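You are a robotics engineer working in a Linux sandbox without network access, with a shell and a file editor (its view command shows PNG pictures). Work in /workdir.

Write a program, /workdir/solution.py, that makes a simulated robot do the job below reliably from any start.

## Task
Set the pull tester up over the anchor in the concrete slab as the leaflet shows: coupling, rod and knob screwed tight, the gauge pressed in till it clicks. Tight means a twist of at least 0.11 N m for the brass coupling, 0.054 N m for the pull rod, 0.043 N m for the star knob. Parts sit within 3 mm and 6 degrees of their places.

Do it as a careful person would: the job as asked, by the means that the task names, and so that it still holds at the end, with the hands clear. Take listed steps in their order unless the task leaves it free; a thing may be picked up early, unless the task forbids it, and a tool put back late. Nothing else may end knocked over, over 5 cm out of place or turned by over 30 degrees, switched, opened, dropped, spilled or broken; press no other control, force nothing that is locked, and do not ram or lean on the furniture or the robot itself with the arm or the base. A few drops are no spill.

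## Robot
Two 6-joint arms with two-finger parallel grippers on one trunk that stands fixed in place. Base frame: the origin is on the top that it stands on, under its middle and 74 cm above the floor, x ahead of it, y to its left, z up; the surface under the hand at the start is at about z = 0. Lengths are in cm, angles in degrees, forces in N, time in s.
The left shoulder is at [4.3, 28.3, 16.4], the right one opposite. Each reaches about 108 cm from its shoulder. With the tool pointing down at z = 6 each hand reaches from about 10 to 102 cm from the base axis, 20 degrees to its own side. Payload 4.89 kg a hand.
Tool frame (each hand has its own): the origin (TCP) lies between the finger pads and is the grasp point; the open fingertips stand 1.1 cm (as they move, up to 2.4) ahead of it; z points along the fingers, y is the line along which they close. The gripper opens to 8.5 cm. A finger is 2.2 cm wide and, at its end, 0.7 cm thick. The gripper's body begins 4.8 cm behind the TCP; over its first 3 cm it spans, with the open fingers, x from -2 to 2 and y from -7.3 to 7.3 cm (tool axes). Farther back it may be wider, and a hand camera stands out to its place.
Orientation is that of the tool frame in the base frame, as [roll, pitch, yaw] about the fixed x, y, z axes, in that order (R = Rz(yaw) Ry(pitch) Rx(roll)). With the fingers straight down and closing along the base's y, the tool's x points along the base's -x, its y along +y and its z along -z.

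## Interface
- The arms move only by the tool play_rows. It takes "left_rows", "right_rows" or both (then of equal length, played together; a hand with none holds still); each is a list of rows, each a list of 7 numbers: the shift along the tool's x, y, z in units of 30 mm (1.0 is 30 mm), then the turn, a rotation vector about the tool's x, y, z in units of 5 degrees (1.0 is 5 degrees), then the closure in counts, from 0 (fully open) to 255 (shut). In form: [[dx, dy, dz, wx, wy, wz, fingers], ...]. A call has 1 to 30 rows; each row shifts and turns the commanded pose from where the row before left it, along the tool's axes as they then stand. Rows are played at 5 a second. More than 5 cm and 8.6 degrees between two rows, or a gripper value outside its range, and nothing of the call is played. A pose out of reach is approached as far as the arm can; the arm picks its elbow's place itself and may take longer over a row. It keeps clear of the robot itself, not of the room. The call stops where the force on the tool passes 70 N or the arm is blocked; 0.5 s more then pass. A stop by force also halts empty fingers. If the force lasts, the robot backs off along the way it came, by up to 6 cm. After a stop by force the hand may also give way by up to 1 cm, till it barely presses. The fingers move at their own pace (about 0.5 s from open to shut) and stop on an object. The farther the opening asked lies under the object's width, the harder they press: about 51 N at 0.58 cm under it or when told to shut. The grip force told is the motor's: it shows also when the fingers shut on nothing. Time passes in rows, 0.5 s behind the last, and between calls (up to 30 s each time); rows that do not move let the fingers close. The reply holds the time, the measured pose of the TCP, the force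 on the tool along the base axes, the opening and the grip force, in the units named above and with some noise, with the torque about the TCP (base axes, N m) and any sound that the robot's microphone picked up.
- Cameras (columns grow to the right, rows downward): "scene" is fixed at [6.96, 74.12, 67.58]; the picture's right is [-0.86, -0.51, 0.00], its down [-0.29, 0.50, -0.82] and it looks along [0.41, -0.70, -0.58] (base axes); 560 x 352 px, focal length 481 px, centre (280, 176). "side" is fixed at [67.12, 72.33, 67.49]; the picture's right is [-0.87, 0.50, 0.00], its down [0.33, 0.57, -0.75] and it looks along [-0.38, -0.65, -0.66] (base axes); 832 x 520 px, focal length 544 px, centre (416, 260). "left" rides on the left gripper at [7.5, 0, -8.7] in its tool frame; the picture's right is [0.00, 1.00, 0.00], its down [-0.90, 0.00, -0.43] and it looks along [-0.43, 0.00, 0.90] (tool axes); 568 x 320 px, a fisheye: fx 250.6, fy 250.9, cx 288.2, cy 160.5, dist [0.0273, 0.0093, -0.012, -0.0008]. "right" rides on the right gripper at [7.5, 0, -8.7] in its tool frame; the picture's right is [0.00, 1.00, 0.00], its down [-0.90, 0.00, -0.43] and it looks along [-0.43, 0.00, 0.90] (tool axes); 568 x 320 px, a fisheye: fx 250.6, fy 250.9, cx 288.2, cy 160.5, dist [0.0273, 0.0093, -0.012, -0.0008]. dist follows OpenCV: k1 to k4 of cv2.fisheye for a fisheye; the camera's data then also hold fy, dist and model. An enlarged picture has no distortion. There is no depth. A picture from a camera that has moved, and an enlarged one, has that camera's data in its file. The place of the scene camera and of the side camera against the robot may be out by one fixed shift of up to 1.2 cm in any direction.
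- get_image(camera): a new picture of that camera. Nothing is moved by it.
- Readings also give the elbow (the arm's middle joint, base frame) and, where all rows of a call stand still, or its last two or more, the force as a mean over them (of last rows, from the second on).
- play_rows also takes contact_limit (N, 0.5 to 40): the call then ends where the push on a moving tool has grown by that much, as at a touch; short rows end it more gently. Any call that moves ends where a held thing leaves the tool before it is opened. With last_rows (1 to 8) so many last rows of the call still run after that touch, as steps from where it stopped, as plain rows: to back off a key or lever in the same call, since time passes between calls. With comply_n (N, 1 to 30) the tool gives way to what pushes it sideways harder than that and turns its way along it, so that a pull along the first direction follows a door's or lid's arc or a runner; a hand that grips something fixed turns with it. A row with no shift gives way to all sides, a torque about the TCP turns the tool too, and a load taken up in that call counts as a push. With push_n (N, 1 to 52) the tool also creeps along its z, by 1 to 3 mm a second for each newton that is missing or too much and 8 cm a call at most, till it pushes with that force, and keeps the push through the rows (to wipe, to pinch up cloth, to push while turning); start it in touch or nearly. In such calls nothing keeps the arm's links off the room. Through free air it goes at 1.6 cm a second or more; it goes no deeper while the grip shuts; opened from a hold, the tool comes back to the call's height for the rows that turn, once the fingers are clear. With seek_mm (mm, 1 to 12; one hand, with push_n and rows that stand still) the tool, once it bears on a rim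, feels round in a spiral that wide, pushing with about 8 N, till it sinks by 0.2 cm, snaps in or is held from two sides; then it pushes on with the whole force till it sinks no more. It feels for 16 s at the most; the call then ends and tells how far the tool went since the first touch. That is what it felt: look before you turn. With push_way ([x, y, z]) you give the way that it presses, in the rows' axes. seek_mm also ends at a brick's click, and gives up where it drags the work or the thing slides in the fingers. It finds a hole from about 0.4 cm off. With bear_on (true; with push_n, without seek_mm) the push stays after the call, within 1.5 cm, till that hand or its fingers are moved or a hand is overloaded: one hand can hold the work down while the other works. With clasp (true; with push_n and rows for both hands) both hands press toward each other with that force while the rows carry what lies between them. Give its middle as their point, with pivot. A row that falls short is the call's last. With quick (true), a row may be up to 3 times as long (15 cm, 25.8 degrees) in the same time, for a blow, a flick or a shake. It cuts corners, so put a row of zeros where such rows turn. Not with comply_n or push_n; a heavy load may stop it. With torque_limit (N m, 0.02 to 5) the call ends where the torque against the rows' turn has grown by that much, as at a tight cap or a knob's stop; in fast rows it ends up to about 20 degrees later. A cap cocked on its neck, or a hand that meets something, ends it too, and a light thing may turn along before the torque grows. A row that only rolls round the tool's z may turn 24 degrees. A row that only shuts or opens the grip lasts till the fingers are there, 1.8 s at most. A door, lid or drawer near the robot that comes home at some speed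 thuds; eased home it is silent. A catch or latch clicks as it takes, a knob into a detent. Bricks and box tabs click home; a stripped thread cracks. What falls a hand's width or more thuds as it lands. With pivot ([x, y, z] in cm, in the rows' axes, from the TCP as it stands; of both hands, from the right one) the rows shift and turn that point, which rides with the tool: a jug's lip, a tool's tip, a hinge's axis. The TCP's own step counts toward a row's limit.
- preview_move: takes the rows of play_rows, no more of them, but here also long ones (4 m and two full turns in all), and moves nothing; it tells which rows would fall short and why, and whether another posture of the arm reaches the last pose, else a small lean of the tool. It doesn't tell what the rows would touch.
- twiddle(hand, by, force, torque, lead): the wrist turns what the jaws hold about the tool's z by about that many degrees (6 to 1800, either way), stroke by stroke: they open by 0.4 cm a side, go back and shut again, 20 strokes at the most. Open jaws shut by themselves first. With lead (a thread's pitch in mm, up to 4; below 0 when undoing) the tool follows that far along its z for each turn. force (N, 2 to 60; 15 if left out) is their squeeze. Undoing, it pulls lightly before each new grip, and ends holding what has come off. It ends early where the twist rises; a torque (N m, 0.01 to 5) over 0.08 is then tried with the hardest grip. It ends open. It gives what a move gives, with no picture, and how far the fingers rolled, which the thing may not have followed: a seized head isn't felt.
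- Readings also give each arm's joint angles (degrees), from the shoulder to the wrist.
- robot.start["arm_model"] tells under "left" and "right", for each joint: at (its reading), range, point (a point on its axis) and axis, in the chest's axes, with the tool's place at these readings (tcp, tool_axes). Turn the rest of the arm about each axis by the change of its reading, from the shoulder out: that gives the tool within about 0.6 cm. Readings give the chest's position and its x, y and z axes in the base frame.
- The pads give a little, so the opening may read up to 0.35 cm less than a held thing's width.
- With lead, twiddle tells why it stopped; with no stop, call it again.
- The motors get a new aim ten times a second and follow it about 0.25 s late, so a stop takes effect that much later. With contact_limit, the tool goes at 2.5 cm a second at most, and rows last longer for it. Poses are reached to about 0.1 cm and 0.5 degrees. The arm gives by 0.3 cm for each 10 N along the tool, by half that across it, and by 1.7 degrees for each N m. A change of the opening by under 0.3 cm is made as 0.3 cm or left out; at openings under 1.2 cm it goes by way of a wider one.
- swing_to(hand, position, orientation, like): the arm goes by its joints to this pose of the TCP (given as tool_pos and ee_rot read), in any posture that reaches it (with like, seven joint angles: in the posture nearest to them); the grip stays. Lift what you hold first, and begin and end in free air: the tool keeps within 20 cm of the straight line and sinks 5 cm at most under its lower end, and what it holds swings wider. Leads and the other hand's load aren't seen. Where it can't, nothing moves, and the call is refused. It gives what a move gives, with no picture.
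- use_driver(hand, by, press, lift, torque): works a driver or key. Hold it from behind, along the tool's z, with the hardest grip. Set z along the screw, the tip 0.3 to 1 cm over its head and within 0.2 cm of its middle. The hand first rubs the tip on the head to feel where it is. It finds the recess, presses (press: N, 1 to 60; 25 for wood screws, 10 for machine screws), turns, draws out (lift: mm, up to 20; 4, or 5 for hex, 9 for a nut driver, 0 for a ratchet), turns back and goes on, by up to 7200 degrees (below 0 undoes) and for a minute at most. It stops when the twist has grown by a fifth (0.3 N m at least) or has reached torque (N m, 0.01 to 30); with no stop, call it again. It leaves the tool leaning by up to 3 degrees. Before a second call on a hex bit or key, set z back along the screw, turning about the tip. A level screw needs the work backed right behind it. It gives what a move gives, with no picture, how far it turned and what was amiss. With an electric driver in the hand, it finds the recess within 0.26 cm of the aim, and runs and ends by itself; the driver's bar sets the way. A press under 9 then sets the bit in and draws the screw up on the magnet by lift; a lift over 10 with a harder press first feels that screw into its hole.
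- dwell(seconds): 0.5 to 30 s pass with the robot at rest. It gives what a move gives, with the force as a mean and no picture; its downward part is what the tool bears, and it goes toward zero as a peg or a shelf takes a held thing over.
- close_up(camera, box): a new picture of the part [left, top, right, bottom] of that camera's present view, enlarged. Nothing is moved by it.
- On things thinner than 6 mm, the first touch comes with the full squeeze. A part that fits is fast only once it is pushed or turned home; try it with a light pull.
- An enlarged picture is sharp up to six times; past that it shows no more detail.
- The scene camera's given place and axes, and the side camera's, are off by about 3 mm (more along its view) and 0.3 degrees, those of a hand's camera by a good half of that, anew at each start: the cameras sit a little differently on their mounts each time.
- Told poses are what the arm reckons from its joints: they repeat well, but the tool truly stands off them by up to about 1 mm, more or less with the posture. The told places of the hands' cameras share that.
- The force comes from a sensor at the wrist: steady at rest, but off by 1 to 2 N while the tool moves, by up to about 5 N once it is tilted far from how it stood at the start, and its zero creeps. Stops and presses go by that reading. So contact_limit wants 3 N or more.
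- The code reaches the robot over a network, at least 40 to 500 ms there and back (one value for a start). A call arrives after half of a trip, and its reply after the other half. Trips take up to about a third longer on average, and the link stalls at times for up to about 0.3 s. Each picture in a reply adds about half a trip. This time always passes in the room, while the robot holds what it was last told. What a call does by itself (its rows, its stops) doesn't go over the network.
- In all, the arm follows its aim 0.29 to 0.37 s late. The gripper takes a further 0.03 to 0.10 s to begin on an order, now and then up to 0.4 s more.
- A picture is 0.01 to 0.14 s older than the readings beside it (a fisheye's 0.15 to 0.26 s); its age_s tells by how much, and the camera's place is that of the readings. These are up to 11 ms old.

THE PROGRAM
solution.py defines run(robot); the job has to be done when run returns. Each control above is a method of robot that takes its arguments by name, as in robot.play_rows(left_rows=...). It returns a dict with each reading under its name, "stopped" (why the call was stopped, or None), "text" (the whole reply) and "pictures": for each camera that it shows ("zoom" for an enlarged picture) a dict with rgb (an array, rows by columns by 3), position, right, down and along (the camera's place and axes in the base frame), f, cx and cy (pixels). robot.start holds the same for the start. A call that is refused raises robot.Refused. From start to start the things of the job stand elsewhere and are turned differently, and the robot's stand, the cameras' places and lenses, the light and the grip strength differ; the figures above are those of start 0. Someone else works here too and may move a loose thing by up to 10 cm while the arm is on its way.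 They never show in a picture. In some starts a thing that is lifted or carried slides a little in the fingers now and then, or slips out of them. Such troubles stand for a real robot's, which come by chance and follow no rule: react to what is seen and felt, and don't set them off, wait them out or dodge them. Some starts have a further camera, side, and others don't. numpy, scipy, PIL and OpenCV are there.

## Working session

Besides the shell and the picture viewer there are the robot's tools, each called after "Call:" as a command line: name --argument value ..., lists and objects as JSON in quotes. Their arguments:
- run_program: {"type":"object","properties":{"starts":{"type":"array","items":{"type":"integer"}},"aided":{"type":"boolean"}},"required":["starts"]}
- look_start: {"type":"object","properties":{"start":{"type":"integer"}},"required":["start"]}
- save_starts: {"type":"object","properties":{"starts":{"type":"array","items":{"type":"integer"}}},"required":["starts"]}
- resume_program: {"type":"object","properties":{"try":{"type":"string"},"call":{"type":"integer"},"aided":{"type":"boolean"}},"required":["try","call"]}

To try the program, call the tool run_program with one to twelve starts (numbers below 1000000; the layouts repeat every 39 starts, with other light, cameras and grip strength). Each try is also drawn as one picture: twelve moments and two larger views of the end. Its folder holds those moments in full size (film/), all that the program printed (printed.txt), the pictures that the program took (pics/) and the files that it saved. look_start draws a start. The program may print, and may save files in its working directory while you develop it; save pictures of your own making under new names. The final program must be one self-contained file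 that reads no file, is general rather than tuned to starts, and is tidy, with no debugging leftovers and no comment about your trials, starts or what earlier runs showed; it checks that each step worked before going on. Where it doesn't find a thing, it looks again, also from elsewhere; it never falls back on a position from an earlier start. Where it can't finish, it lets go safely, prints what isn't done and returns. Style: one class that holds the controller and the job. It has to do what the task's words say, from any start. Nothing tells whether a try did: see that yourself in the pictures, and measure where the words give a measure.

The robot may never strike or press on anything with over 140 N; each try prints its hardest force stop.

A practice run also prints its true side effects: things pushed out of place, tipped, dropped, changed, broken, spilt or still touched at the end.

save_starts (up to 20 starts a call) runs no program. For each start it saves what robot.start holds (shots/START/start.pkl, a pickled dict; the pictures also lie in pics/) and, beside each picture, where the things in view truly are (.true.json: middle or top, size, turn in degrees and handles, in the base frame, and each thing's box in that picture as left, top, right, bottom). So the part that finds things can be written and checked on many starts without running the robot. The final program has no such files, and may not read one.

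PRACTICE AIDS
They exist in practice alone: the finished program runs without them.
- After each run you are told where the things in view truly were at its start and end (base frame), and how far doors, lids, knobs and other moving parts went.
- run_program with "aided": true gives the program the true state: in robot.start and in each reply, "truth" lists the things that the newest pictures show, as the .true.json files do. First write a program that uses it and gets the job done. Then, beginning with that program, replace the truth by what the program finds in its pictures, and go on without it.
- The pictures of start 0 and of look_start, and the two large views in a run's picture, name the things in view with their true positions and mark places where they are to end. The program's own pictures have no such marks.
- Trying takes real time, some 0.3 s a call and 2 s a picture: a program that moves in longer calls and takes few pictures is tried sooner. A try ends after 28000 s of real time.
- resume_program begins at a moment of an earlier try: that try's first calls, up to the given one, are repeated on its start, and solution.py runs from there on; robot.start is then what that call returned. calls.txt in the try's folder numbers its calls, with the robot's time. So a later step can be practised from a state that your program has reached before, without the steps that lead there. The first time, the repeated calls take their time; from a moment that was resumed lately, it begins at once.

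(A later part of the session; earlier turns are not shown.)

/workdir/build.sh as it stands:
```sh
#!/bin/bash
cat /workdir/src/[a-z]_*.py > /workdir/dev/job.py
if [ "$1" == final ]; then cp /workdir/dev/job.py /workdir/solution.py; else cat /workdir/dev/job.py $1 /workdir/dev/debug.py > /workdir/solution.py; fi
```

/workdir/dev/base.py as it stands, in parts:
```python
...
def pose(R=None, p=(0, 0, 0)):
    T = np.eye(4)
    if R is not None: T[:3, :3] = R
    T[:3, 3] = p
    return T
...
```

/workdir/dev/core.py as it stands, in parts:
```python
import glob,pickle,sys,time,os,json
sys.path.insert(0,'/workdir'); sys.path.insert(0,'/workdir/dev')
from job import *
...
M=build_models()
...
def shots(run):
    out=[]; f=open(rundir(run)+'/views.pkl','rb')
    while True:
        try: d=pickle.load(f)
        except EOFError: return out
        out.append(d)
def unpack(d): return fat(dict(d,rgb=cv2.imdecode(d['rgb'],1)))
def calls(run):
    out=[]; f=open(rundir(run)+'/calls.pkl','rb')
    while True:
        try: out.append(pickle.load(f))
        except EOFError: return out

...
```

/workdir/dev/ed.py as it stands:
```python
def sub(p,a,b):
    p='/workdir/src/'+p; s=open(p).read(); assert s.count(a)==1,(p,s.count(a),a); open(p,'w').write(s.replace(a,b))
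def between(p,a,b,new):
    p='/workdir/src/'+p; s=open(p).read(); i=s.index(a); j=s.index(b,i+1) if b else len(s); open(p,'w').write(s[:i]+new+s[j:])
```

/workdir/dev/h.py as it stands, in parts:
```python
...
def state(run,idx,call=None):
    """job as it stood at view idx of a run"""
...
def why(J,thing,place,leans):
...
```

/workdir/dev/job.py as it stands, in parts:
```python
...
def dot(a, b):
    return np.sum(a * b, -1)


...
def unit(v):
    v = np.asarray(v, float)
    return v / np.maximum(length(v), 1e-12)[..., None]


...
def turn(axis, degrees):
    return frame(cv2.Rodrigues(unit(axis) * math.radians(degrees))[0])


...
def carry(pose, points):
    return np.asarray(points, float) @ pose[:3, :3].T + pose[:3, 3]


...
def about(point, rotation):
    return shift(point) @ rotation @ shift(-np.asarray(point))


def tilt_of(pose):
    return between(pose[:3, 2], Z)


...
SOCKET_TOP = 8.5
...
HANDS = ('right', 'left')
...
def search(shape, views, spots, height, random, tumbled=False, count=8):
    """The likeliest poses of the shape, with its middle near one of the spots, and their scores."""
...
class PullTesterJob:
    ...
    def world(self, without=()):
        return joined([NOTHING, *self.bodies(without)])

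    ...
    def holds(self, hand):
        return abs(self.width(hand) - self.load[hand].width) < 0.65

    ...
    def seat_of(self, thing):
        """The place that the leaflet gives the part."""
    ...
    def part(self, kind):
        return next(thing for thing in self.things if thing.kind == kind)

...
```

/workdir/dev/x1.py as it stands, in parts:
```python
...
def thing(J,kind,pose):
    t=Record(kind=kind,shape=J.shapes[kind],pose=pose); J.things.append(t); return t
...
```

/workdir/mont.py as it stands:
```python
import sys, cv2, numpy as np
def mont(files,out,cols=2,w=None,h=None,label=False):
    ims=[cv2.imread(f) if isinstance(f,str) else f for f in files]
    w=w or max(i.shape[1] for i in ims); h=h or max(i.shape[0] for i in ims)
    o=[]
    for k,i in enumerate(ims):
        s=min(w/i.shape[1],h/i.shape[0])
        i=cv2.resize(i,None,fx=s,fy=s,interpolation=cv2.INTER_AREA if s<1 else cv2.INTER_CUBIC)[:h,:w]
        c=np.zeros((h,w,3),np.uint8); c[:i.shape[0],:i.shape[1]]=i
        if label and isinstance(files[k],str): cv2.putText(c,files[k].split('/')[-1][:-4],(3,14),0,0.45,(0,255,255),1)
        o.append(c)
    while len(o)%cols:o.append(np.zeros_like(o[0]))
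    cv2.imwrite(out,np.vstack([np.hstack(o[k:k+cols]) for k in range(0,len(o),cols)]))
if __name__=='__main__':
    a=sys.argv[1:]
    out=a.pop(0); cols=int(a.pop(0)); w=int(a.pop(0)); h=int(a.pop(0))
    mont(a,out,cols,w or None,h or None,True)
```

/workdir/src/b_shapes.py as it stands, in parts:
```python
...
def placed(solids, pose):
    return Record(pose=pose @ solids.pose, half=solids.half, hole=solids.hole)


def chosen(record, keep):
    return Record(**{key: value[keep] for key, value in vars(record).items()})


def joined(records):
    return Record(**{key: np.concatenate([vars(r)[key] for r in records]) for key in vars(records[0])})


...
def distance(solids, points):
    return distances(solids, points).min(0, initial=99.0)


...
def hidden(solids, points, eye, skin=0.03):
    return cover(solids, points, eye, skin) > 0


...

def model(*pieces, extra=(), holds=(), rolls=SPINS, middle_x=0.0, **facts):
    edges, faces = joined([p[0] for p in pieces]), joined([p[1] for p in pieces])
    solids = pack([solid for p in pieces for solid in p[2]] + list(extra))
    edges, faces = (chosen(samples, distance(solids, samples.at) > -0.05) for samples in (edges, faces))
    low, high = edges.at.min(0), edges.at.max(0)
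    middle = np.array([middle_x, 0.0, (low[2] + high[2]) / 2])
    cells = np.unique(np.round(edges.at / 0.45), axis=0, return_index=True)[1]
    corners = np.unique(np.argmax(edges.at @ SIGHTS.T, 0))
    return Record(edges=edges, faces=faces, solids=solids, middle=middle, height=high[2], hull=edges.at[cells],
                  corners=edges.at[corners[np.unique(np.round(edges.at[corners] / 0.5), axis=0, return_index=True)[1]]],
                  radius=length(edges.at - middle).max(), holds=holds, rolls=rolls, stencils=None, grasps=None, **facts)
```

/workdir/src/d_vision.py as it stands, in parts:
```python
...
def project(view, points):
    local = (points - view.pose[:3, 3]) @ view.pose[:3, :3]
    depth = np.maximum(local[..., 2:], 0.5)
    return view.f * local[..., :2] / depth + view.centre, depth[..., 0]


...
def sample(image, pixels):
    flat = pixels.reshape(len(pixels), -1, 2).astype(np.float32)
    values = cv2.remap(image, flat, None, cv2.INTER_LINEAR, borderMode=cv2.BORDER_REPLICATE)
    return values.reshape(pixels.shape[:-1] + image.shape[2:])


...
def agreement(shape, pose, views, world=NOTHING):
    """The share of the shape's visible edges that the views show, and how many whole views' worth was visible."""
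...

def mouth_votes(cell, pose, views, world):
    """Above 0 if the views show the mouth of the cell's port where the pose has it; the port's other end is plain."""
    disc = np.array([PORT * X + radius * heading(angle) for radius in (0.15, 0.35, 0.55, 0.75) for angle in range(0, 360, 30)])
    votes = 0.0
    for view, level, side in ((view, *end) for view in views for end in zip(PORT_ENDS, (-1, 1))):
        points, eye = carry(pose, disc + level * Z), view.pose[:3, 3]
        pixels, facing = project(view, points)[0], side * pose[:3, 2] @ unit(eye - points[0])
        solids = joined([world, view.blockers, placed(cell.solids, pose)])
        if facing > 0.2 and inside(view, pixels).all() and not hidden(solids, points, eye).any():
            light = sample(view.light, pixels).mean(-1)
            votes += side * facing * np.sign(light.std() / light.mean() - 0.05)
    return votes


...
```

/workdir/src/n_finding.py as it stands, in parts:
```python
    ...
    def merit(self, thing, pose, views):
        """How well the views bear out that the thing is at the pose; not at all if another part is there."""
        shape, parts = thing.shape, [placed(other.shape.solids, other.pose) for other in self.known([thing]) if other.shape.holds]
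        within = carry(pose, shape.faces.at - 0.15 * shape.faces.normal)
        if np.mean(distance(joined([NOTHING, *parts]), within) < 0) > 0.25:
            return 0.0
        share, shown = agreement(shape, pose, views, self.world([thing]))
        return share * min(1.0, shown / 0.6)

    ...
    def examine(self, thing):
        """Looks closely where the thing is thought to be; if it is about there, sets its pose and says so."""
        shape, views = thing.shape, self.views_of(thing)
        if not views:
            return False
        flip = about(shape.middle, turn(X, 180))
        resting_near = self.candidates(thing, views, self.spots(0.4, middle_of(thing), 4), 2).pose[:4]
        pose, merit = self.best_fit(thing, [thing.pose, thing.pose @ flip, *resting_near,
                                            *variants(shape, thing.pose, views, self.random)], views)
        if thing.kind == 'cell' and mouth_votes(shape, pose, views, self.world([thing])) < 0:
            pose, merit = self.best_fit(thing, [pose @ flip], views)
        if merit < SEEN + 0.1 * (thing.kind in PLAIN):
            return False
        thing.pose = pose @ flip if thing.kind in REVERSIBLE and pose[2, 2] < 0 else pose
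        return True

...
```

View /workdir/v/a.png

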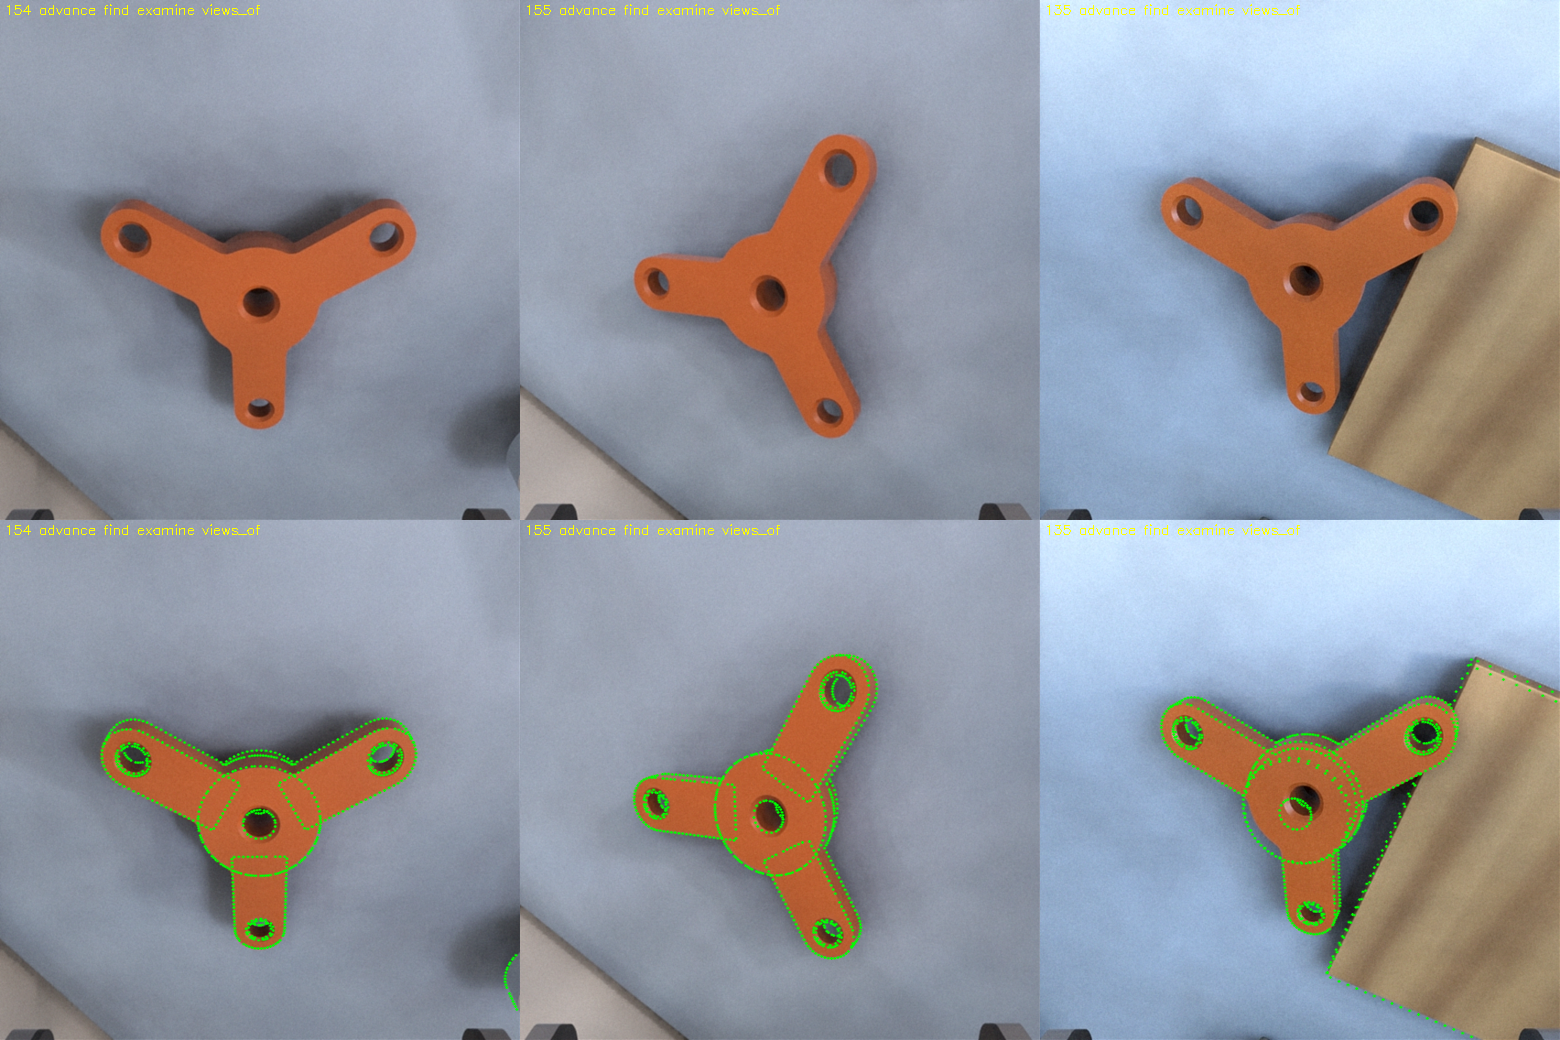

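```bash
cd /workdir && python - <<'E'
import sys; sys.path.insert(0,'/workdir/dev')
from core import *
print({k:len(m.edges.at) for k,m in M.items()})
E
cat > /tmp/e.py <<'E'
import sys; sys.path.insert(0,'/workdir/dev')
from ed import *
sub('b_shapes.py','''    low, high = edges.at.min(0), edges.at.max(0)
''','''    beside, other, over = (distance(solids, edges.at + 0.1 * (a * edges.first + b * edges.second)) < -0.05
                           for a, b in ((1, -1), (-1, 1), (1, 1)))
    edges = chosen(edges, ~((beside | other) & ~over & (edges.bend > 0.9)))
    low, high = edges.at.min(0), edges.at.max(0)
''')
sub('d_vision.py','''def mouth_votes(''','''def lightness(shape, pose, views, world):
    """How light the shape's visible faces are, as a share of the whole views' lightness."""
    points, normals, shares = carry(pose, shape.faces.at), shape.faces.normal @ pose[:3, :3].T, []
    for view in views:
        eye, solids = view.pose[:3, 3], joined([world, view.blockers, placed(shape.solids, pose)])
        shown = points[(dot(normals, unit(eye - points)) > 0.3) & ~hidden(solids, points, eye)]
        if len(shown):
            shares.append(np.median(sample(view.light, project(view, shown)[0])) / np.median(view.light))
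    return np.mean(shares or [1.0])


def mouth_votes(''')
sub('n_finding.py','''not at all if another part is there."""''','''not at all if another part is there.

        The bearing's top has the washer's outline, but is not black."""''')
sub('n_finding.py','''        share, shown = agreement(shape, pose, views, self.world([thing]))
''','''        if thing.kind == 'washer' and pose[2, 3] > SOCKET_TOP and lightness(shape, pose, views, self.world([thing])) > 0.9:
            return 0.0
        share, shown = agreement(shape, pose, views, self.world([thing]))
''')
sub('n_finding.py','''        flip = about(shape.middle, turn(X, 180))
''','''        flip, flip_in_hold = (about(level * Z, turn(X, 180)) for level in (shape.middle[2], np.mean(shape.holds[-1][1:3])))
''')
sub('n_finding.py','''[thing.pose, thing.pose @ flip, *resting_near,''','''[thing.pose, thing.pose @ flip, thing.pose @ flip_in_hold, *resting_near,''')
E
python /tmp/e.py && ./build.sh && cat > dev/t24.py <<'E'
from h import *
print({k:len(m.edges.at) for k,m in M.items()})
def ex(run,idx,k,P=None):
    J=state(run,idx); t=J.part(k); S=shots(run); V=[unpack(S[i]) for i in (idx,idx+1)]
    if P is not None: t.pose=P(J,t)
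    J.views_of=lambda t:V; ok=J.examine(t)
    print(run,idx,k,ok,t.pose[:3,3],round(tilt_of(t.pose)),round(J.merit(t,t.pose,V),2),flush=True)
for a in (('027_start39',135,'bridge'),('027_start39',143,'bridge'),('027_start39',146,'bridge'),('027_start39',154,'bridge'),('027_start39',112,'bridge'),('027_start39',164,'bridge'),('027_start39',195,'washer'),('027_start40',118,'washer'),('026_start56',121,'cell'),('026_start56',110,'cell'),('022_start11',84,'cell')): ex(*a)
E
python dev/t24.py
```

```text
{'slab': 5120, 'rod_holder': 728, 'leg_holder': 712, 'leaflet': 296, 'coupling': 3384, 'rod': 2556, 'leg': 1476, 'bridge': 3714, 'cell': 3722, 'bearing': 1656, 'washer': 576, 'knob': 3636, 'gauge': 2592}
{'slab': 5048, 'rod_holder': 472, 'leg_holder': 406, 'leaflet': 244, 'coupling': 3384, 'rod': 2556, 'leg': 1476, 'bridge': 3318, 'cell': 3708, 'bearing': 1656, 'washer': 576, 'knob': 3636, 'gauge': 2592}
027_start39 135 bridge True [17.298 25.521  2.17 ] 180 0.65
027_start39 143 bridge True [17.714 24.432  2.28 ] 178 0.71
027_start39 146 bridge True [17.603 24.513  2.279] 180 0.7
027_start39 154 bridge True [ 58.03  -16.999   2.198] 180 0.68
027_start39 112 bridge True [19.952 21.307  1.006] 9 0.72
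027_start39 164 bridge True [31.963  0.517 12.402] 0 0.76
027_start39 195 washer False [32.007  0.518 18.52 ] 0 0.0
027_start40 118 washer True [31.959  5.601 18.527] 0 0.8
026_start56 121 cell True [31.972  0.42  17.391] 179 0.76
026_start56 110 cell True [  8.037 -25.436   2.448] 90 0.7
022_start11 84 cell True [32.064 10.484 14.626] 0 0.73
```

```bash
cd /workdir && cat > /tmp/e.py <<'E'
import sys; sys.path.insert(0,'/workdir/dev')
from ed import *
between('b_shapes.py','''    beside, other, over =''','''    low, high = edges.at.min''','''    if holds:
        edges = chosen(edges, ~flush(edges, solids))
''')
sub('b_shapes.py','''def model(''','''def flush(edges, solids):
    """Which edges of a piece are none of the whole, as another piece carries one of their faces on."""
    beside, other, over = (distance(solids, edges.at + 0.1 * (a * edges.first + b * edges.second)) < -0.05
                           for a, b in ((1, -1), (-1, 1), (1, 1)))
    return (beside | other) & ~over & (edges.bend > 0.9)


def model(''')
E
python /tmp/e.py && ./build.sh && python dev/t24.py | head -3; cat > dev/t25.py <<'E'
from h import *
J=state('027_start44',134,502); t=J.part('washer'); print(t.pose[:3,3], J.slab.pose[:3,3], J.rod_holder.pose[:3,3])
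why(J,t,J.seat_of(t),[0,10,20,32])
E
python dev/t25.py
```

```text
{'slab': 5120, 'rod_holder': 728, 'leg_holder': 712, 'leaflet': 296, 'coupling': 3384, 'rod': 2556, 'leg': 1476, 'bridge': 3318, 'cell': 3708, 'bearing': 1656, 'washer': 576, 'knob': 3636, 'gauge': 2592}
027_start39 135 bridge True [17.298 25.521  2.17 ] 180 0.65
027_start39 143 bridge True [17.714 24.432  2.28 ] 178 0.71
[32.447 -5.564 -0.059] [26.932  5.548  0.   ] [ 23.983 -18.672   0.   ]
{'l0hand': 483, 'l0ik': 21, 'l10hand': 966, 'l10ik': 42, 'l20hand': 945, 'l20ik': 63, 'l32hand': 924, 'l32ik': 84, 'r0hand': 462, 'r0ik': 42, 'r10hand': 924, 'r10ik': 84, 'r20hand': 924, 'r20ik': 84, 'r32hand': 926, 'r32ik': 82}Traceback (most recent call last):
  File "/workdir/dev/t24.py", line 8, in <module>
    for a in (('027_start39',135,'bridge'),('027_start39',143,'bridge'),('027_start39',146,'bridge'),('027_start39',154,'bridge'),('027_start39',112,'bridge'),('027_start39',164,'bridge'),('027_start39',195,'washer'),('027_start40',118,'washer'),('026_start56',121,'cell'),('026_start56',110,'cell'),('022_start11',84,'cell')): ex(*a)
                                                                                                                                                                                                                                                                                                                                        ~~^^^^
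  File "/workdir/dev/t24.py", line 7, in ex
    print(run,idx,k,ok,t.pose[:3,3],round(tilt_of(t.pose)),round(J.merit(t,t.pose,V),2),flush=True)
    ~~~~~^^^^^^^^^^^^^^^^^^^^^^^^^^^^^^^^^^^^^^^^^^^^^^^^^^^^^^^^^^^^^^^^^^^^^^^^^^^^^^^^^^^^^^^^^^
BrokenPipeError: [Errno 32] Broken pipe
Exception ignored on flushing sys.stdout:
BrokenPipeError: [Errno 32] Broken pipe
```

```bash
cd /workdir && ./build.sh && grep -c "_PLAN" solution.py
```

```text
0
```

Call:
run_program --starts '[78,79,80,81,82,83,84,85,86,87,88,89]'

```text
start 78: the program ran to its end; ended at 1220 s after 407 calls; force stops 0; side effects: none; picture: runs/028_start78/film.png
truly, at the start (base frame, cm): tester leg middle [47.9, 22.6, 3.2], turned 68.0 degrees; tester leg middle [48.2, 18.3, 3.2], turned 48.0 degrees; tester leg middle [46.5, 27.5, 3.2], turned -60.0 degrees; tester bridge middle [20.6, 20.2, 2.2], turned -144.0 degrees; load cell middle [22.9, -14.1, 1.9], turned -118.0 degrees; thrust bearing middle [8.8, -19.2, 0.6], turned -56.0 degrees; hardened washer middle [33.3, -32.6, 2.5], turned -90.0 degrees; brass coupling middle [26.6, -38.5, 1.7], turned 124.0 degrees; pull rod middle [40.3, -18.4, 7.1], turned -90.0 degrees; star knob middle [38.4, -39.5, 1.6], turned -1.0 degrees; force gauge middle [49.3, -2.9, 2.0], turned -27.0 degrees; pull tester leaflet middle [61.4, 27.5, 13.3], turned -92.0 degrees; gauge holder middle [32.5, -26.0, 1.4], turned -90.0 degrees; leg and bridge holder middle [30.9, 27.3, 1.5], turned -78.0 degrees
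truly, at the end (base frame, cm): tester leg middle [37.4, 0.5, 10.2], turned 26.0 degrees; tester leg middle [29.3, -4.2, 10.2], turned -16.0 degrees; tester leg middle [29.3, 5.2, 10.2], turned -104.0 degrees; tester bridge middle [33.3, 0.5, 13.5], turned -90.0 degrees; load cell middle [32.1, -2.1, 16.0], turned -90.0 degrees; thrust bearing middle [32.0, 0.5, 18.0], turned -22.0 degrees; hardened washer middle [32.0, 0.4, 18.7], turned -43.0 degrees; brass coupling middle [32.0, 0.5, 8.5], turned -7.0 degrees; pull rod middle [32.0, 0.5, 14.5], turned 127.0 degrees; star knob middle [32.0, 0.5, 20.4], turned 150.0 degrees; force gauge middle [32.1, -6.1, 17.7], turned 4.0 degrees; gauge holder middle [32.5, -26.0, 1.4], turned -90.0 degrees; leg and bridge holder middle [30.9, 27.3, 1.5], turned -78.0 degrees; pull tester leaflet middle [61.4, 27.5, 13.3], turned -92.0 degrees
The pull tester is set up.

start 79: the program ran to its end; ended at 1425 s after 457 calls; force stops 0; side effects: none; picture: runs/028_start79/film.png
truly, at the start (base frame, cm): tester leg middle [13.0, 7.0, 3.2], turned -115.0 degrees; tester leg middle [43.7, 41.1, 3.2], turned -167.0 degrees; tester leg middle [32.2, 20.9, 0.9], turned -179.0 degrees; tester bridge middle [27.0, 44.2, 2.0], turned -157.0 degrees; load cell middle [25.5, -7.8, 1.4], turned -23.0 degrees; thrust bearing middle [20.1, -34.8, 0.6], turned -70.0 degrees; hardened washer middle [33.3, -27.6, 2.5], turned -90.0 degrees; brass coupling middle [45.1, 2.7, 1.7], turned -156.0 degrees; pull rod middle [40.3, -13.4, 7.1], turned -90.0 degrees; star knob middle [22.9, -25.7, 3.0], turned -79.0 degrees; force gauge middle [48.9, -6.2, 2.0], turned 149.0 degrees; pull tester leaflet middle [60.6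, 31.0, 13.3], turned -92.0 degrees; gauge holder middle [32.5, -21.0, 1.4], turned -90.0 degrees
truly, at the end (base frame, cm): tester leg middle [29.3, 10.2, 10.2], turned -112.0 degrees; tester leg middle [29.3, 0.8, 10.2], turned 33.0 degrees; tester leg middle [37.4, 5.5, 10.2], turned 19.0 degrees; tester bridge middle [33.4, 5.5, 13.5], turned -90.0 degrees; load cell middle [32.0, 2.9, 16.0], turned -90.0 degrees; thrust bearing middle [32.0, 5.4, 18.0], turned 15.0 degrees; hardened washer middle [32.0, 5.5, 18.7], turned -50.0 degrees; brass coupling middle [32.0, 5.5, 8.5], turned -12.0 degrees; pull rod middle [32.0, 5.5, 14.5], turned 102.0 degrees; star knob middle [32.0, 5.5, 20.4], turned 132.0 degrees; force gauge middle [32.0, -1.1, 17.8], turned 118.0 degrees; gauge holder middle [32.5, -21.0, 1.4], turned -90.0 degrees
Trying again: the leg slipped out of the fingers.
Trying again: the leg did not come up.
The pull tester is set up.

start 80: the program ran to its end; ended at 1387 s after 487 calls; force stops 0; side effects: none; picture: runs/028_start80/film.png
truly, at the start (base frame, cm): tester leg middle [22.8, 14.8, 3.2], turned 64.0 degrees; tester leg middle [46.9, 4.0, 3.2], turned -146.0 degrees; tester leg middle [32.9, 37.6, 3.2], turned 13.0 degrees; tester bridge middle [26.3, 23.9, 2.5], turned -173.0 degrees; load cell middle [35.7, -40.5, 2.0], turned 88.0 degrees; thrust bearing middle [12.4, -1.9, 0.6], turned -171.0 degrees; hardened washer middle [36.1, -32.6, 2.5], turned -90.0 degrees; brass coupling middle [21.5, -26.8, 1.4], turned -85.0 degrees; pull rod middle [43.1, -18.4, 7.1], turned -90.0 degrees; star knob middle [24.3, -42.4, 1.6], turned 75.0 degrees; force gauge middle [44.4, -11.1, 2.0], turned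 161.0 degrees; pull tester leaflet middle [60.0, 25.3, 13.3], turned -90.0 degrees; gauge holder middle [35.3, -26.0, 1.4], turned -90.0 degrees; leg and bridge holder middle [35.9, 25.0, 1.5], turned -93.0 degrees
truly, at the end (base frame, cm): tester leg middle [29.3, 5.2, 10.2], turned 55.0 degrees; tester leg middle [37.4, 0.5, 10.2], turned -143.0 degrees; tester leg middle [29.3, -4.2, 10.2], turned -82.0 degrees; tester bridge middle [31.3, -0.7, 13.5], turned 150.0 degrees; load cell middle [32.0, -2.0, 16.0], turned -89.0 degrees; thrust bearing middle [32.0, 0.5, 18.0], turned 107.0 degrees; hardened washer middle [32.0, 0.5, 18.7], turned -43.0 degrees; brass coupling middle [32.0, 0.5, 8.5], turned 52.0 degrees; pull rod middle [32.0, 0.5, 14.5], turned 123.0 degrees; star knob middle [32.0, 0.5, 20.4], turned -122.0 degrees; force gauge middle [32.1, -6.1, 17.7], turned 126.0 degrees; gauge holder middle [35.3, -26.0, 1.4], turned -90.0 degrees; leg and bridge holder middle [35.9, 25.0, 1.5], turned -93.0 degrees; pull tester leaflet middle [60.0, 25.3, 13.3], turned -90.0 degrees
Trying again: the coupling did not come up.
The pull tester is set up.

start 81: the program ran to its end; ended at 1250 s after 406 calls; force stops 0; side effects: none; picture: runs/028_start81/film.png
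truly, at the start (base frame, cm): tester leg middle [19.3, 19.2, 3.2], turned 59.0 degrees; tester leg middle [46.1, 25.7, 3.2], turned -128.0 degrees; tester leg middle [46.5, 13.1, 3.2], turned -9.0 degrees; tester bridge middle [25.0, 38.9, 2.5], turned -116.0 degrees; load cell middle [22.2, -6.8, 2.0], turned 12.0 degrees; thrust bearing middle [49.9, -4.5, 0.6], turned 153.0 degrees; hardened washer middle [33.3, -22.6, 2.5], turned -90.0 degrees; brass coupling middle [50.1, 2.7, 1.7], turned -91.0 degrees; pull rod middle [40.3, -8.4, 7.1], turned -90.0 degrees; star knob middle [47.5, -25.5, 1.6], turned 64.0 degrees; force gauge middle [17.5, -27.1, 2.0], turned 31.0 degrees; pull tester leaflet middle [61.3, 30.3, 13.3], turned -91.0 degrees; gauge holder middle [32.5, -16.0, 1.4], turned -90.0 degrees
truly, at the end (base frame, cm): tester leg middle [37.4, 10.5, 10.2], turned 55.0 degrees; tester leg middle [29.3, 15.2, 10.2], turned -159.0 degrees; tester leg middle [29.3, 5.8, 10.2], turned -60.0 degrees; tester bridge middle [33.3, 10.5, 13.5], turned -90.0 degrees; load cell middle [32.0, 8.0, 16.0], turned -90.0 degrees; thrust bearing middle [32.0, 10.5, 18.0], turned 162.0 degrees; hardened washer middle [32.0, 10.5, 18.7], turned -69.0 degrees; brass coupling middle [32.0, 10.5, 8.5], turned 82.0 degrees; pull rod middle [32.0, 10.5, 14.5], turned 110.0 degrees; star knob middle [32.0, 10.5, 20.4], turned -92.0 degrees; force gauge middle [32.0, 4.0, 17.8], turned 43.0 degrees; gauge holder middle [32.5, -16.0, 1.4], turned -90.0 degrees
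The pull tester is set up.

start 82: the program ran to its end; ended at 1585 s after 523 calls; force stops 0; side effects: none; picture: runs/028_start82/film.png
truly, at the start (base frame, cm): tester leg middle [43.3, -10.5, 3.2], turned 144.0 degrees; tester leg middle [11.5, 0.0, 3.2], turned -178.0 degrees; tester leg middle [36.5, 10.7, 3.2], turned 97.0 degrees; tester bridge middle [9.5, 18.6, 2.1], turned 166.0 degrees; load cell middle [41.5, -25.0, 1.4], turned 90.0 degrees; thrust bearing middle [11.1, -13.2, 0.6], turned 92.0 degrees; hardened washer middle [28.3, -37.6, 2.5], turned -90.0 degrees; brass coupling middle [39.5, -42.7, 1.7], turned -61.0 degrees; pull rod middle [35.3, -23.4, 7.1], turned -90.0 degrees; star knob middle [12.2, -23.0, 1.6], turned -17.0 degrees; force gauge middle [31.8, -43.3, 1.6], turned 109.0 degrees; pull tester leaflet middle [56.8, 18.8, 13.3], turned -91.0 degrees; gauge holder middle [27.5, -31.0, 1.4], turned -90.0 degrees
truly, at the end (base frame, cm): tester leg middle [24.3, -9.2, 10.2], turned 164.0 degrees; tester leg middle [24.3, 0.2, 10.2], turned -134.0 degrees; tester leg middle [32.4, -4.5, 10.2], turned 91.0 degrees; tester bridge middle [26.4, -5.6, 13.5], turned 150.0 degrees; load cell middle [27.0, -7.0, 16.0], turned -90.0 degrees; thrust bearing middle [27.1, -4.5, 18.0], turned 77.0 degrees; hardened washer middle [27.1, -4.5, 18.7], turned -24.0 degrees; brass coupling middle [27.0, -4.5, 8.5], turned -166.0 degrees; pull rod middle [27.0, -4.5, 14.5], turned 124.0 degrees; star knob middle [27.0, -4.5, 20.4], turned 29.0 degrees; force gauge middle [27.0, -11.1, 17.7], turned 179.0 degrees; gauge holder middle [27.5, -31.0, 1.4], turned -90.0 degrees; pull tester leaflet middle [56.8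, 18.8, 13.3], turned -91.0 degrees
Trying again: the bridge slipped out of the fingers.
Trying again: the knob slipped out of the fingers.
Trying again: the gauge can not be made out in the fingers.
The pull tester is set up.

start 83: the program ran to its end; ended at 1314 s after 429 calls; force stops 0; side effects: none; picture: runs/028_start83/film.png
truly, at the start (base frame, cm): tester leg middle [44.8, -0.6, 3.2], turned 43.0 degrees; tester leg middle [32.7, 19.4, 1.1], turned 139.0 degrees; tester leg middle [41.5, 12.7, 3.2], turned -99.0 degrees; tester bridge middle [19.0, 31.9, 2.5], turned 85.0 degrees; load cell middle [28.5, -36.6, 1.4], turned -7.0 degrees; thrust bearing middle [16.5, -25.6, 2.0], turned 49.0 degrees; hardened washer middle [23.7, -25.4, 2.5], turned -99.0 degrees; brass coupling middle [38.6, -0.4, 1.7], turned -25.0 degrees; pull rod middle [32.9, -12.5, 7.1], turned -99.0 degrees; star knob middle [14.7, -12.8, 3.0], turned -45.0 degrees; force gauge middle [24.3, -16.1, 3.4], turned 29.0 degrees; pull tester leaflet middle [54.6, 37.0, 13.3], turned -92.0 degrees
truly, at the end (base frame, cm): tester leg middle [24.3, 0.8, 10.2], turned 57.0 degrees; tester leg middle [32.4, 5.5, 10.2], turned 156.0 degrees; tester leg middle [24.3, 10.2, 10.2], turned -69.0 degrees; tester bridge middle [26.3, 6.7, 13.5], turned 30.0 degrees; load cell middle [27.0, 3.0, 16.0], turned -88.0 degrees; thrust bearing middle [27.0, 5.5, 18.0], turned 76.0 degrees; hardened washer middle [27.0, 5.5, 18.7], turned -66.0 degrees; brass coupling middle [27.0, 5.5, 8.5], turned 110.0 degrees; pull rod middle [27.0, 5.5, 14.5], turned 94.0 degrees; star knob middle [27.0, 5.5, 20.4], turned 121.0 degrees; force gauge middle [27.1, -1.1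, 17.7], turned 66.0 degrees; gauge holder middle [24.0, -18.8, 1.4], turned -99.0 degrees; leg and bridge holder middle [23.8, 28.7, 1.5], turned -79.0 degrees; pull tester leaflet middle [54.6, 37.0, 13.3], turned -92.0 degrees
The pull tester is set up.

start 84: the program ran to its end; ended at 1178 s after 400 calls; force stops 0; side effects: none; picture: runs/028_start84/film.png
truly, at the start (base frame, cm): tester leg middle [30.2, 38.1, 3.2], turned -4.0 degrees; tester leg middle [44.6, -2.8, 3.2], turned -144.0 degrees; tester leg middle [34.9, 19.2, 3.2], turned 57.0 degrees; tester bridge middle [5.0, 15.1, 2.0], turned 158.0 degrees; load cell middle [15.9, -21.7, 2.8], turned -86.0 degrees; thrust bearing middle [4.4, -18.8, 0.6], turned -97.0 degrees; hardened washer middle [24.2, -32.6, 2.5], turned -86.0 degrees; brass coupling middle [34.4, -2.9, 1.7], turned 138.0 degrees; pull rod middle [30.3, -18.0, 7.1], turned -86.0 degrees; star knob middle [25.6, -39.8, 1.6], turned -75.0 degrees; force gauge middle [38.7, -18.1, 2.0], turned -179.0 degrees; pull tester leaflet middle [51.4, 26.5, 13.3], turned -90.0 degrees; gauge holder middle [23.0, -26.1, 1.4], turned -86.0 degrees
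truly, at the end (base frame, cm): tester leg middle [19.3, 5.2, 10.2], turned -71.0 degrees; tester leg middle [19.3, -4.2, 10.2], turned -170.0 degrees; tester leg middle [27.4, 0.5, 10.2], turned 23.0 degrees; tester bridge middle [21.3, -0.6, 13.5], turned 150.0 degrees; load cell middle [22.1, -2.1, 16.0], turned -89.0 degrees; hardened washer middle [22.0, 0.5, 18.7], turned -59.0 degrees; brass coupling middle [22.0, 0.5, 8.5], turned 10.0 degrees; pull rod middle [22.0, 0.5, 14.5], turned 119.0 degrees; star knob middle [22.0, 0.5, 20.4], turned 120.0 degrees; force gauge middle [22.1, -6.1, 17.7], turned -133.0 degrees; leg and bridge holder middle [14.9, 23.3, 1.5], turned -71.0 degrees; gauge holder middle [23.0, -26.1, 1.4], turned -86.0 degrees; pull tester leaflet middle [51.4, 26.5, 13.3], turned -90.0 degrees
Trying again: the leg slipped out of the fingers.
The pull tester is set up.

start 85: the program ran to its end; ended at 1239 s after 417 calls; force stops 0; side effects: none; picture: runs/028_start85/film.png
truly, at the start (base frame, cm): tester leg middle [43.3, 36.3, 3.2], turned -164.0 degrees; tester leg middle [44.3, 7.2, 3.2], turned -7.0 degrees; tester leg middle [37.4, 27.6, 3.2], turned 73.0 degrees; tester bridge middle [9.9, 21.3, 2.4], turned -106.0 degrees; load cell middle [41.1, -5.7, 1.4], turned -106.0 degrees; thrust bearing middle [30.2, -38.3, 2.0], turned 83.0 degrees; hardened washer middle [38.6, -35.1, 2.5], turned -63.0 degrees; brass coupling middle [29.1, -17.9, 1.7], turned 67.0 degrees; pull rod middle [38.5, -19.2, 7.1], turned -63.0 degrees; star knob middle [12.8, -18.4, 1.6], turned -112.0 degrees; force gauge middle [48.2, -25.3, 2.4], turned 119.0 degrees; pull tester leaflet middle [56.3, 31.0,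 13.3], turned -90.0 degrees; gauge holder middle [34.9, -29.5, 1.4], turned -63.0 degrees
truly, at the end (base frame, cm): tester leg middle [24.3, 5.2, 10.2], turned 138.0 degrees; tester leg middle [24.3, -4.2, 10.2], turned -44.0 degrees; tester leg middle [32.4, 0.5, 10.2], turned 27.0 degrees; tester bridge middle [28.3, 0.5, 13.5], turned -90.0 degrees; load cell middle [27.0, -2.0, 16.0], turned -88.0 degrees; thrust bearing middle [27.0, 0.5, 18.0], turned 159.0 degrees; hardened washer middle [26.9, 0.5, 18.7], turned -5.0 degrees; brass coupling middle [27.0, 0.5, 8.5], turned -18.0 degrees; pull rod middle [27.0, 0.5, 14.5], turned 153.0 degrees; star knob middle [27.0, 0.5, 20.4], turned 59.0 degrees; force gauge middle [27.1, -6.1, 17.8], turned -165.0 degrees; gauge holder middle [34.9, -29.5, 1.4], turned -63.0 degrees
The pull tester is set up.

start 86: the program ran to its end; ended at 1361 s after 458 calls; force stops 0; side effects: none; picture: runs/028_start86/film.png
truly, at the start (base frame, cm): tester leg middle [36.9, 30.0, 3.2], turned 122.0 degrees; tester leg middle [8.2, 21.1, 3.2], turned 169.0 degrees; tester leg middle [35.8, 6.8, 3.2], turned -51.0 degrees; tester bridge middle [19.7, 27.4, 2.5], turned 85.0 degrees; load cell middle [6.5, -11.6, 1.4], turned -125.0 degrees; thrust bearing middle [0.0, -28.2, 0.6], turned 97.0 degrees; hardened washer middle [21.1, -30.5, 2.5], turned -90.0 degrees; brass coupling middle [19.9, -41.2, 1.7], turned 135.0 degrees; pull rod middle [28.1, -16.3, 7.1], turned -90.0 degrees; star knob middle [39.1, -31.8, 1.6], turned 100.0 degrees; force gauge middle [34.3, -1.3, 2.0], turned 129.0 degrees; pull tester leaflet middle [51.4, 26.5, 13.3], turned -90.0 degrees; gauge holder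 middle [20.3, -23.9, 1.4], turned -90.0 degrees; leg and bridge holder middle [23.4, 27.0, 1.5], turned -95.0 degrees
truly, at the end (base frame, cm): tester leg middle [19.3, 5.2, 10.2], turned 69.0 degrees; tester leg middle [19.3, -4.2, 10.2], turned 133.0 degrees; tester leg middle [27.4, 0.5, 10.2], turned -49.0 degrees; tester bridge middle [21.4, 1.7, 13.5], turned 30.0 degrees; load cell middle [22.0, -2.1, 16.0], turned -90.0 degrees; thrust bearing middle [22.0, 0.4, 18.0], turned 41.0 degrees; hardened washer middle [22.0, 0.5, 18.7], turned -46.0 degrees; brass coupling middle [22.0, 0.5, 8.5], turned 40.0 degrees; pull rod middle [22.0, 0.5, 14.5], turned 108.0 degrees; star knob middle [22.0, 0.5, 20.4], turned -33.0 degrees; force gauge middle [22.0, -6.1, 17.8], turned 176.0 degrees; gauge holder middle [20.3, -23.9, 1.4], turned -90.0 degrees; leg and bridge holder middle [23.4, 27.0, 1.5], turned -95.0 degrees; pull tester leaflet middle [51.4, 26.5, 13.3], turned -90.0 degrees
Trying again: the knob is no longer where it was.
The pull tester is set up.

start 87: the program ran to its end; ended at 1219 s after 422 calls; force stops 0; side effects: none; picture: runs/028_start87/film.png
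truly, at the start (base frame, cm): tester leg middle [45.2, 28.3, 3.2], turned 135.0 degrees; tester leg middle [37.6, 12.3, 3.2], turned 133.0 degrees; tester leg middle [48.7, 0.5, 3.2], turned 96.0 degrees; tester bridge middle [19.5, 14.1, 2.5], turned 109.0 degrees; load cell middle [20.4, -34.2, 2.8], turned -162.0 degrees; thrust bearing middle [16.7, -3.1, 0.6], turned -177.0 degrees; hardened washer middle [31.6, -40.0, 2.5], turned -84.0 degrees; brass coupling middle [49.8, -19.3, 1.7], turned 115.0 degrees; pull rod middle [37.0, -25.1, 7.1], turned -84.0 degrees; star knob middle [47.0, -12.7, 1.6], turned 172.0 degrees; force gauge middle [46.6, -36.2, 2.0], turned 17.0 degrees; pull tester leaflet middle [61.4, 21.5, 13.3], turned -90.0 degrees; leg and bridge holder middle [21.0, 15.0, 1.5], turned -56.0 degrees
truly, at the end (base frame, cm): tester leg middle [29.3, 0.2, 10.2], turned 91.0 degrees; tester leg middle [29.3, -9.2, 10.2], turned 82.0 degrees; tester leg middle [37.4, -4.5, 10.2], turned 92.0 degrees; tester bridge middle [31.4, -5.7, 13.5], turned 150.0 degrees; load cell middle [32.0, -7.0, 16.0], turned -91.0 degrees; thrust bearing middle [32.0, -4.5, 18.0], turned 129.0 degrees; hardened washer middle [32.0, -4.4, 18.7], turned -143.0 degrees; brass coupling middle [32.0, -4.5, 8.5], turned -36.0 degrees; pull rod middle [32.0, -4.5, 14.5], turned 134.0 degrees; star knob middle [32.0, -4.5, 20.4], turned 28.0 degrees; force gauge middle [31.9, -11.0, 17.8], turned 68.0 degrees; leg and bridge holder middle [21.0, 15.0, 1.5], turned -56.0 degrees; gauge holder middle [30.1, -33.5, 1.4], turned -84.0 degrees
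The pull tester is set up.

start 88: the program ran to its end; ended at 1580 s after 533 calls; force stops 0; side effects: none; picture: runs/028_start88/film.png
truly, at the start (base frame, cm): tester leg middle [24.7, 14.0, 3.2], turned -30.0 degrees; tester leg middle [35.8, 38.4, 3.2], turned 106.0 degrees; tester leg middle [34.5, 32.8, 3.2], turned -175.0 degrees; tester bridge middle [7.2, 20.1, 1.8], turned 49.0 degrees; load cell middle [26.7, -43.7, 2.8], turned -73.0 degrees; thrust bearing middle [38.0, -7.5, 0.6], turned -75.0 degrees; hardened washer middle [34.4, -34.9, 2.5], turned -67.0 degrees; brass coupling middle [26.7, -15.2, 1.4], turned -179.0 degrees; pull rod middle [35.2, -19.1, 7.1], turned -67.0 degrees; star knob middle [7.4, -18.9, 1.6], turned -84.0 degrees; force gauge middle [8.4, -7.8, 2.0], turned 12.0 degrees; pull tester leaflet middle [49.4, 22.3, 13.3], turned -92.0 degrees; gauge holder middle [31.0, -29.2, 1.4], turned -67.0 degrees
truly, at the end (base frame, cm): tester leg middle [27.4, 0.5, 10.2], turned -48.0 degrees; tester leg middle [19.3, -4.2, 10.2], turned -48.0 degrees; tester leg middle [19.3, 5.2, 10.2], turned 127.0 degrees; tester bridge middle [21.4, 1.7, 13.5], turned 30.0 degrees; load cell middle [22.1, -2.0, 16.0], turned -90.0 degrees; thrust bearing middle [22.0, 0.5, 18.0], turned -109.0 degrees; hardened washer middle [22.0, 0.4, 18.7], turned -9.0 degrees; brass coupling middle [22.0, 0.5, 8.5], turned -59.0 degrees; pull rod middle [22.0, 0.5, 14.5], turned 152.0 degrees; star knob middle [22.0, 0.5, 20.4], turned 119.0 degrees; force gauge middle [22.1, -6.1, 17.7], turned 86.0 degrees; pull tester leaflet middle [49.4, 22.3, 13.3], turned -92.0 degrees; leg and bridge holder middle [21.1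, 25.7, 1.5], turned -95.0 degrees; gauge holder middle [31.0, -29.2, 1.4], turned -67.0 degrees
Trying again: the leg did not come up.
Trying again: the bearing did not come up.
Trying again: the bearing did not come up.
The pull tester is set up.

start 89: the program ran to its end; ended at 1283 s after 415 calls; force stops 0; side effects: none; picture: runs/028_start89/film.png
truly, at the start (base frame, cm): tester leg middle [46.8, 22.2, 3.2], turned 97.0 degrees; tester leg middle [46.0, 11.9, 3.2], turned -128.0 degrees; tester leg middle [46.4, 17.6, 3.2], turned 22.0 degrees; tester bridge middle [22.1, 37.5, 2.3], turned -9.0 degrees; load cell middle [17.6, 15.2, 1.4], turned -58.0 degrees; thrust bearing middle [27.1, -31.3, 0.6], turned -138.0 degrees; hardened washer middle [32.5, -21.0, 2.5], turned -89.0 degrees; brass coupling middle [27.2, -16.2, 3.1], turned 37.0 degrees; pull rod middle [39.2, -6.6, 7.1], turned -89.0 degrees; star knob middle [48.4, -13.9, 1.6], turned 131.0 degrees; force gauge middle [45.8, -31.3, 2.0], turned -139.0 degrees; pull tester leaflet middle [60.6, 29.6, 13.3], turned -86.0 degrees; gauge holder middle [31.5, -14.4, 1.4], turned -89.0 degrees; leg and bridge holder middle [33.3, 37.1, 1.5], turned -104.0 degrees
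truly, at the end (base frame, cm): tester leg middle [29.3, 5.8, 10.2], turned 26.0 degrees; tester leg middle [29.3, 15.2, 10.2], turned -137.0 degrees; tester leg middle [37.4, 10.5, 10.2], turned 2.0 degrees; tester bridge middle [31.3, 11.7, 13.5], turned 30.0 degrees; load cell middle [32.0, 8.0, 16.0], turned -89.0 degrees; thrust bearing middle [32.0, 10.6, 18.0], turned -105.0 degrees; hardened washer middle [32.0, 10.5, 18.7], turned -60.0 degrees; brass coupling middle [32.0, 10.5, 8.5], turned -122.0 degrees; pull rod middle [32.0, 10.5, 14.5], turned 101.0 degrees; star knob middle [32.0, 10.5, 20.4], turned -31.0 degrees; force gauge middle [32.1, 4.0, 17.8], turned 107.0 degrees; gauge holder middle [31.5, -14.4, 1.4], turned -89.0 degrees; leg and bridge holder middle [33.3, 37.1, 1.5], turned -104.0 degrees; pull tester leaflet middle [60.6, 29.6, 13.3], turned -86.0 degrees
The pull tester is set up.
```

```bash
cd /workdir; grep -B2 "!!" runs/028_*/log.txt | cut -c10-190; cat > dev/leant.py <<'E'
from core import *
import re
for run in sorted(glob.glob(f'/workdir/runs/{sys.argv[1]}_*')):
    r=run.split('/')[-1]; C=calls(r); mx=0
    for n,name,k,s in C:
        for l in s['text'].split('\n'):
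            if re.search('leant|crack|struck|blocked|rammed',l): print(r,n,l[:160])
        mx=max(mx,*[np.linalg.norm(s[h+'_force']) for h in HANDS])
    print(r,'max F',round(mx),'thuds',sum('thud' in s['text'] for *_,s in C),end=' | ')
E
python dev/leant.py 028
```

```text
start79/log.txt-  confirm leg v59+1 <13.01 7.05 -0.03 t0 y-123>  
start79/log.txt- put right t691 #202
start79/log.txt: put right !! the leg slipped out of the fingers

start79/log.txt-  confirm leg v64+1 <43.70 41.10 -0.03 t0 y-68>  
start79/log.txt-  #222 l cont25 p[43.54 41.02 15.32] F[-0.16 0.00 0.45] w0.0 the held thing left the tool; the commanded pose is now the  heard: thud
start79/log.txt: pick leg !! the leg did not come up

start80/log.txt-  confirm coupling v40+1 <56.84 -16.03 1.66 t95 y151>  
start80/log.txt-  #109 r cont15 p[55.18 -18.85 5.10] F[-3.70 2.90 -1.00] w0.0 the held thing left the tool; the commanded pose is now the  
start80/log.txt: pick coupling !! the coupling did not come up

start82/log.txt- put left t740 #227
start82/log.txt-  #228 l  p[15.73 11.41 20.44] F[-0.30 1.00 0.20] w0.0 the held thing left the tool; the commanded pose is now the  heard: thud
start82/log.txt: put left !! the bridge slipped out of the fingers

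start82/log.txt- put left t1055 #365
start82/log.txt-  #366 l  p[24.74 -9.60 24.28] F[-0.40 0.20 -0.30] w0.0 the held thing left the tool; the commanded pose is now the  
start82/log.txt: put left !! the knob slipped out of the fingers

start82/log.txt-  confirm gauge v123+1 <5.87 -4.12 3.98 t180 y-128>  
start82/log.txt- put right t1447 #464
start82/log.txt:  check_grip right !! the gauge can not be made out in the fingers

start84/log.txt-  confirm leg v63+1 <44.56 -2.76 0.01 t0 y-88>  
start84/log.txt- put left t649 #210
start84/log.txt: put left !! the leg slipped out of the fingers

start86/log.txt- pick knob t1023 #365
start86/log.txt-  confirm knob v99+1 None  
start86/log.txt: pick knob !! the knob is no longer where it was

start88/log.txt-  confirm leg v69+1 <35.84 38.39 -0.05 t0 y156>  
start88/log.txt-  #244 l cont25 p[35.83 38.39 10.89] F[-0.40 0.60 -1.10] w0.0 the held thing left the tool; the commanded pose is now the  
start88/log.txt: pick leg !! the leg did not come up

start88/log.txt-  confirm bearing v101+1 <37.99 -7.49 -0.08 t0 y34>  
start88/log.txt-  #375 r cont25 p[37.93 -7.47 8.49] F[-1.50 -0.60 0.40] w0.0 the held thing left the tool; the commanded pose is now the  
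start88/log.txt: pick bearing !! the bearing did not come up

start88/log.txt-  confirm bearing v107+1 <37.96 -7.43 -0.03 t0 y-107>  
start88/log.txt-  #396 l cont25 p[38.01 -7.35 12.41] F[-0.02 0.73 -0.05] w0.0 the held thing left the tool; the commanded pose is now the  heard: thud
start88/log.txt: pick bearing !! the bearing did not come up
028_start78 max F 14 thuds 0 | 028_start79 max F 29 thuds 1 | 028_start80 max F 32 thuds 0 | 028_start81 max F 24 thuds 0 | 028_start82 max F 29 thuds 2 | 028_start83 max F 30 thuds 0 | 028_start84 max F 25 thuds 0 | 028_start85 max F 30 thuds 0 | 028_start86 max F 23 thuds 0 | 028_start87 max F 32 thuds 0 | 028_start88 max F 31 thuds 1 | 028_start89 max F 16 thuds 0 | 
```

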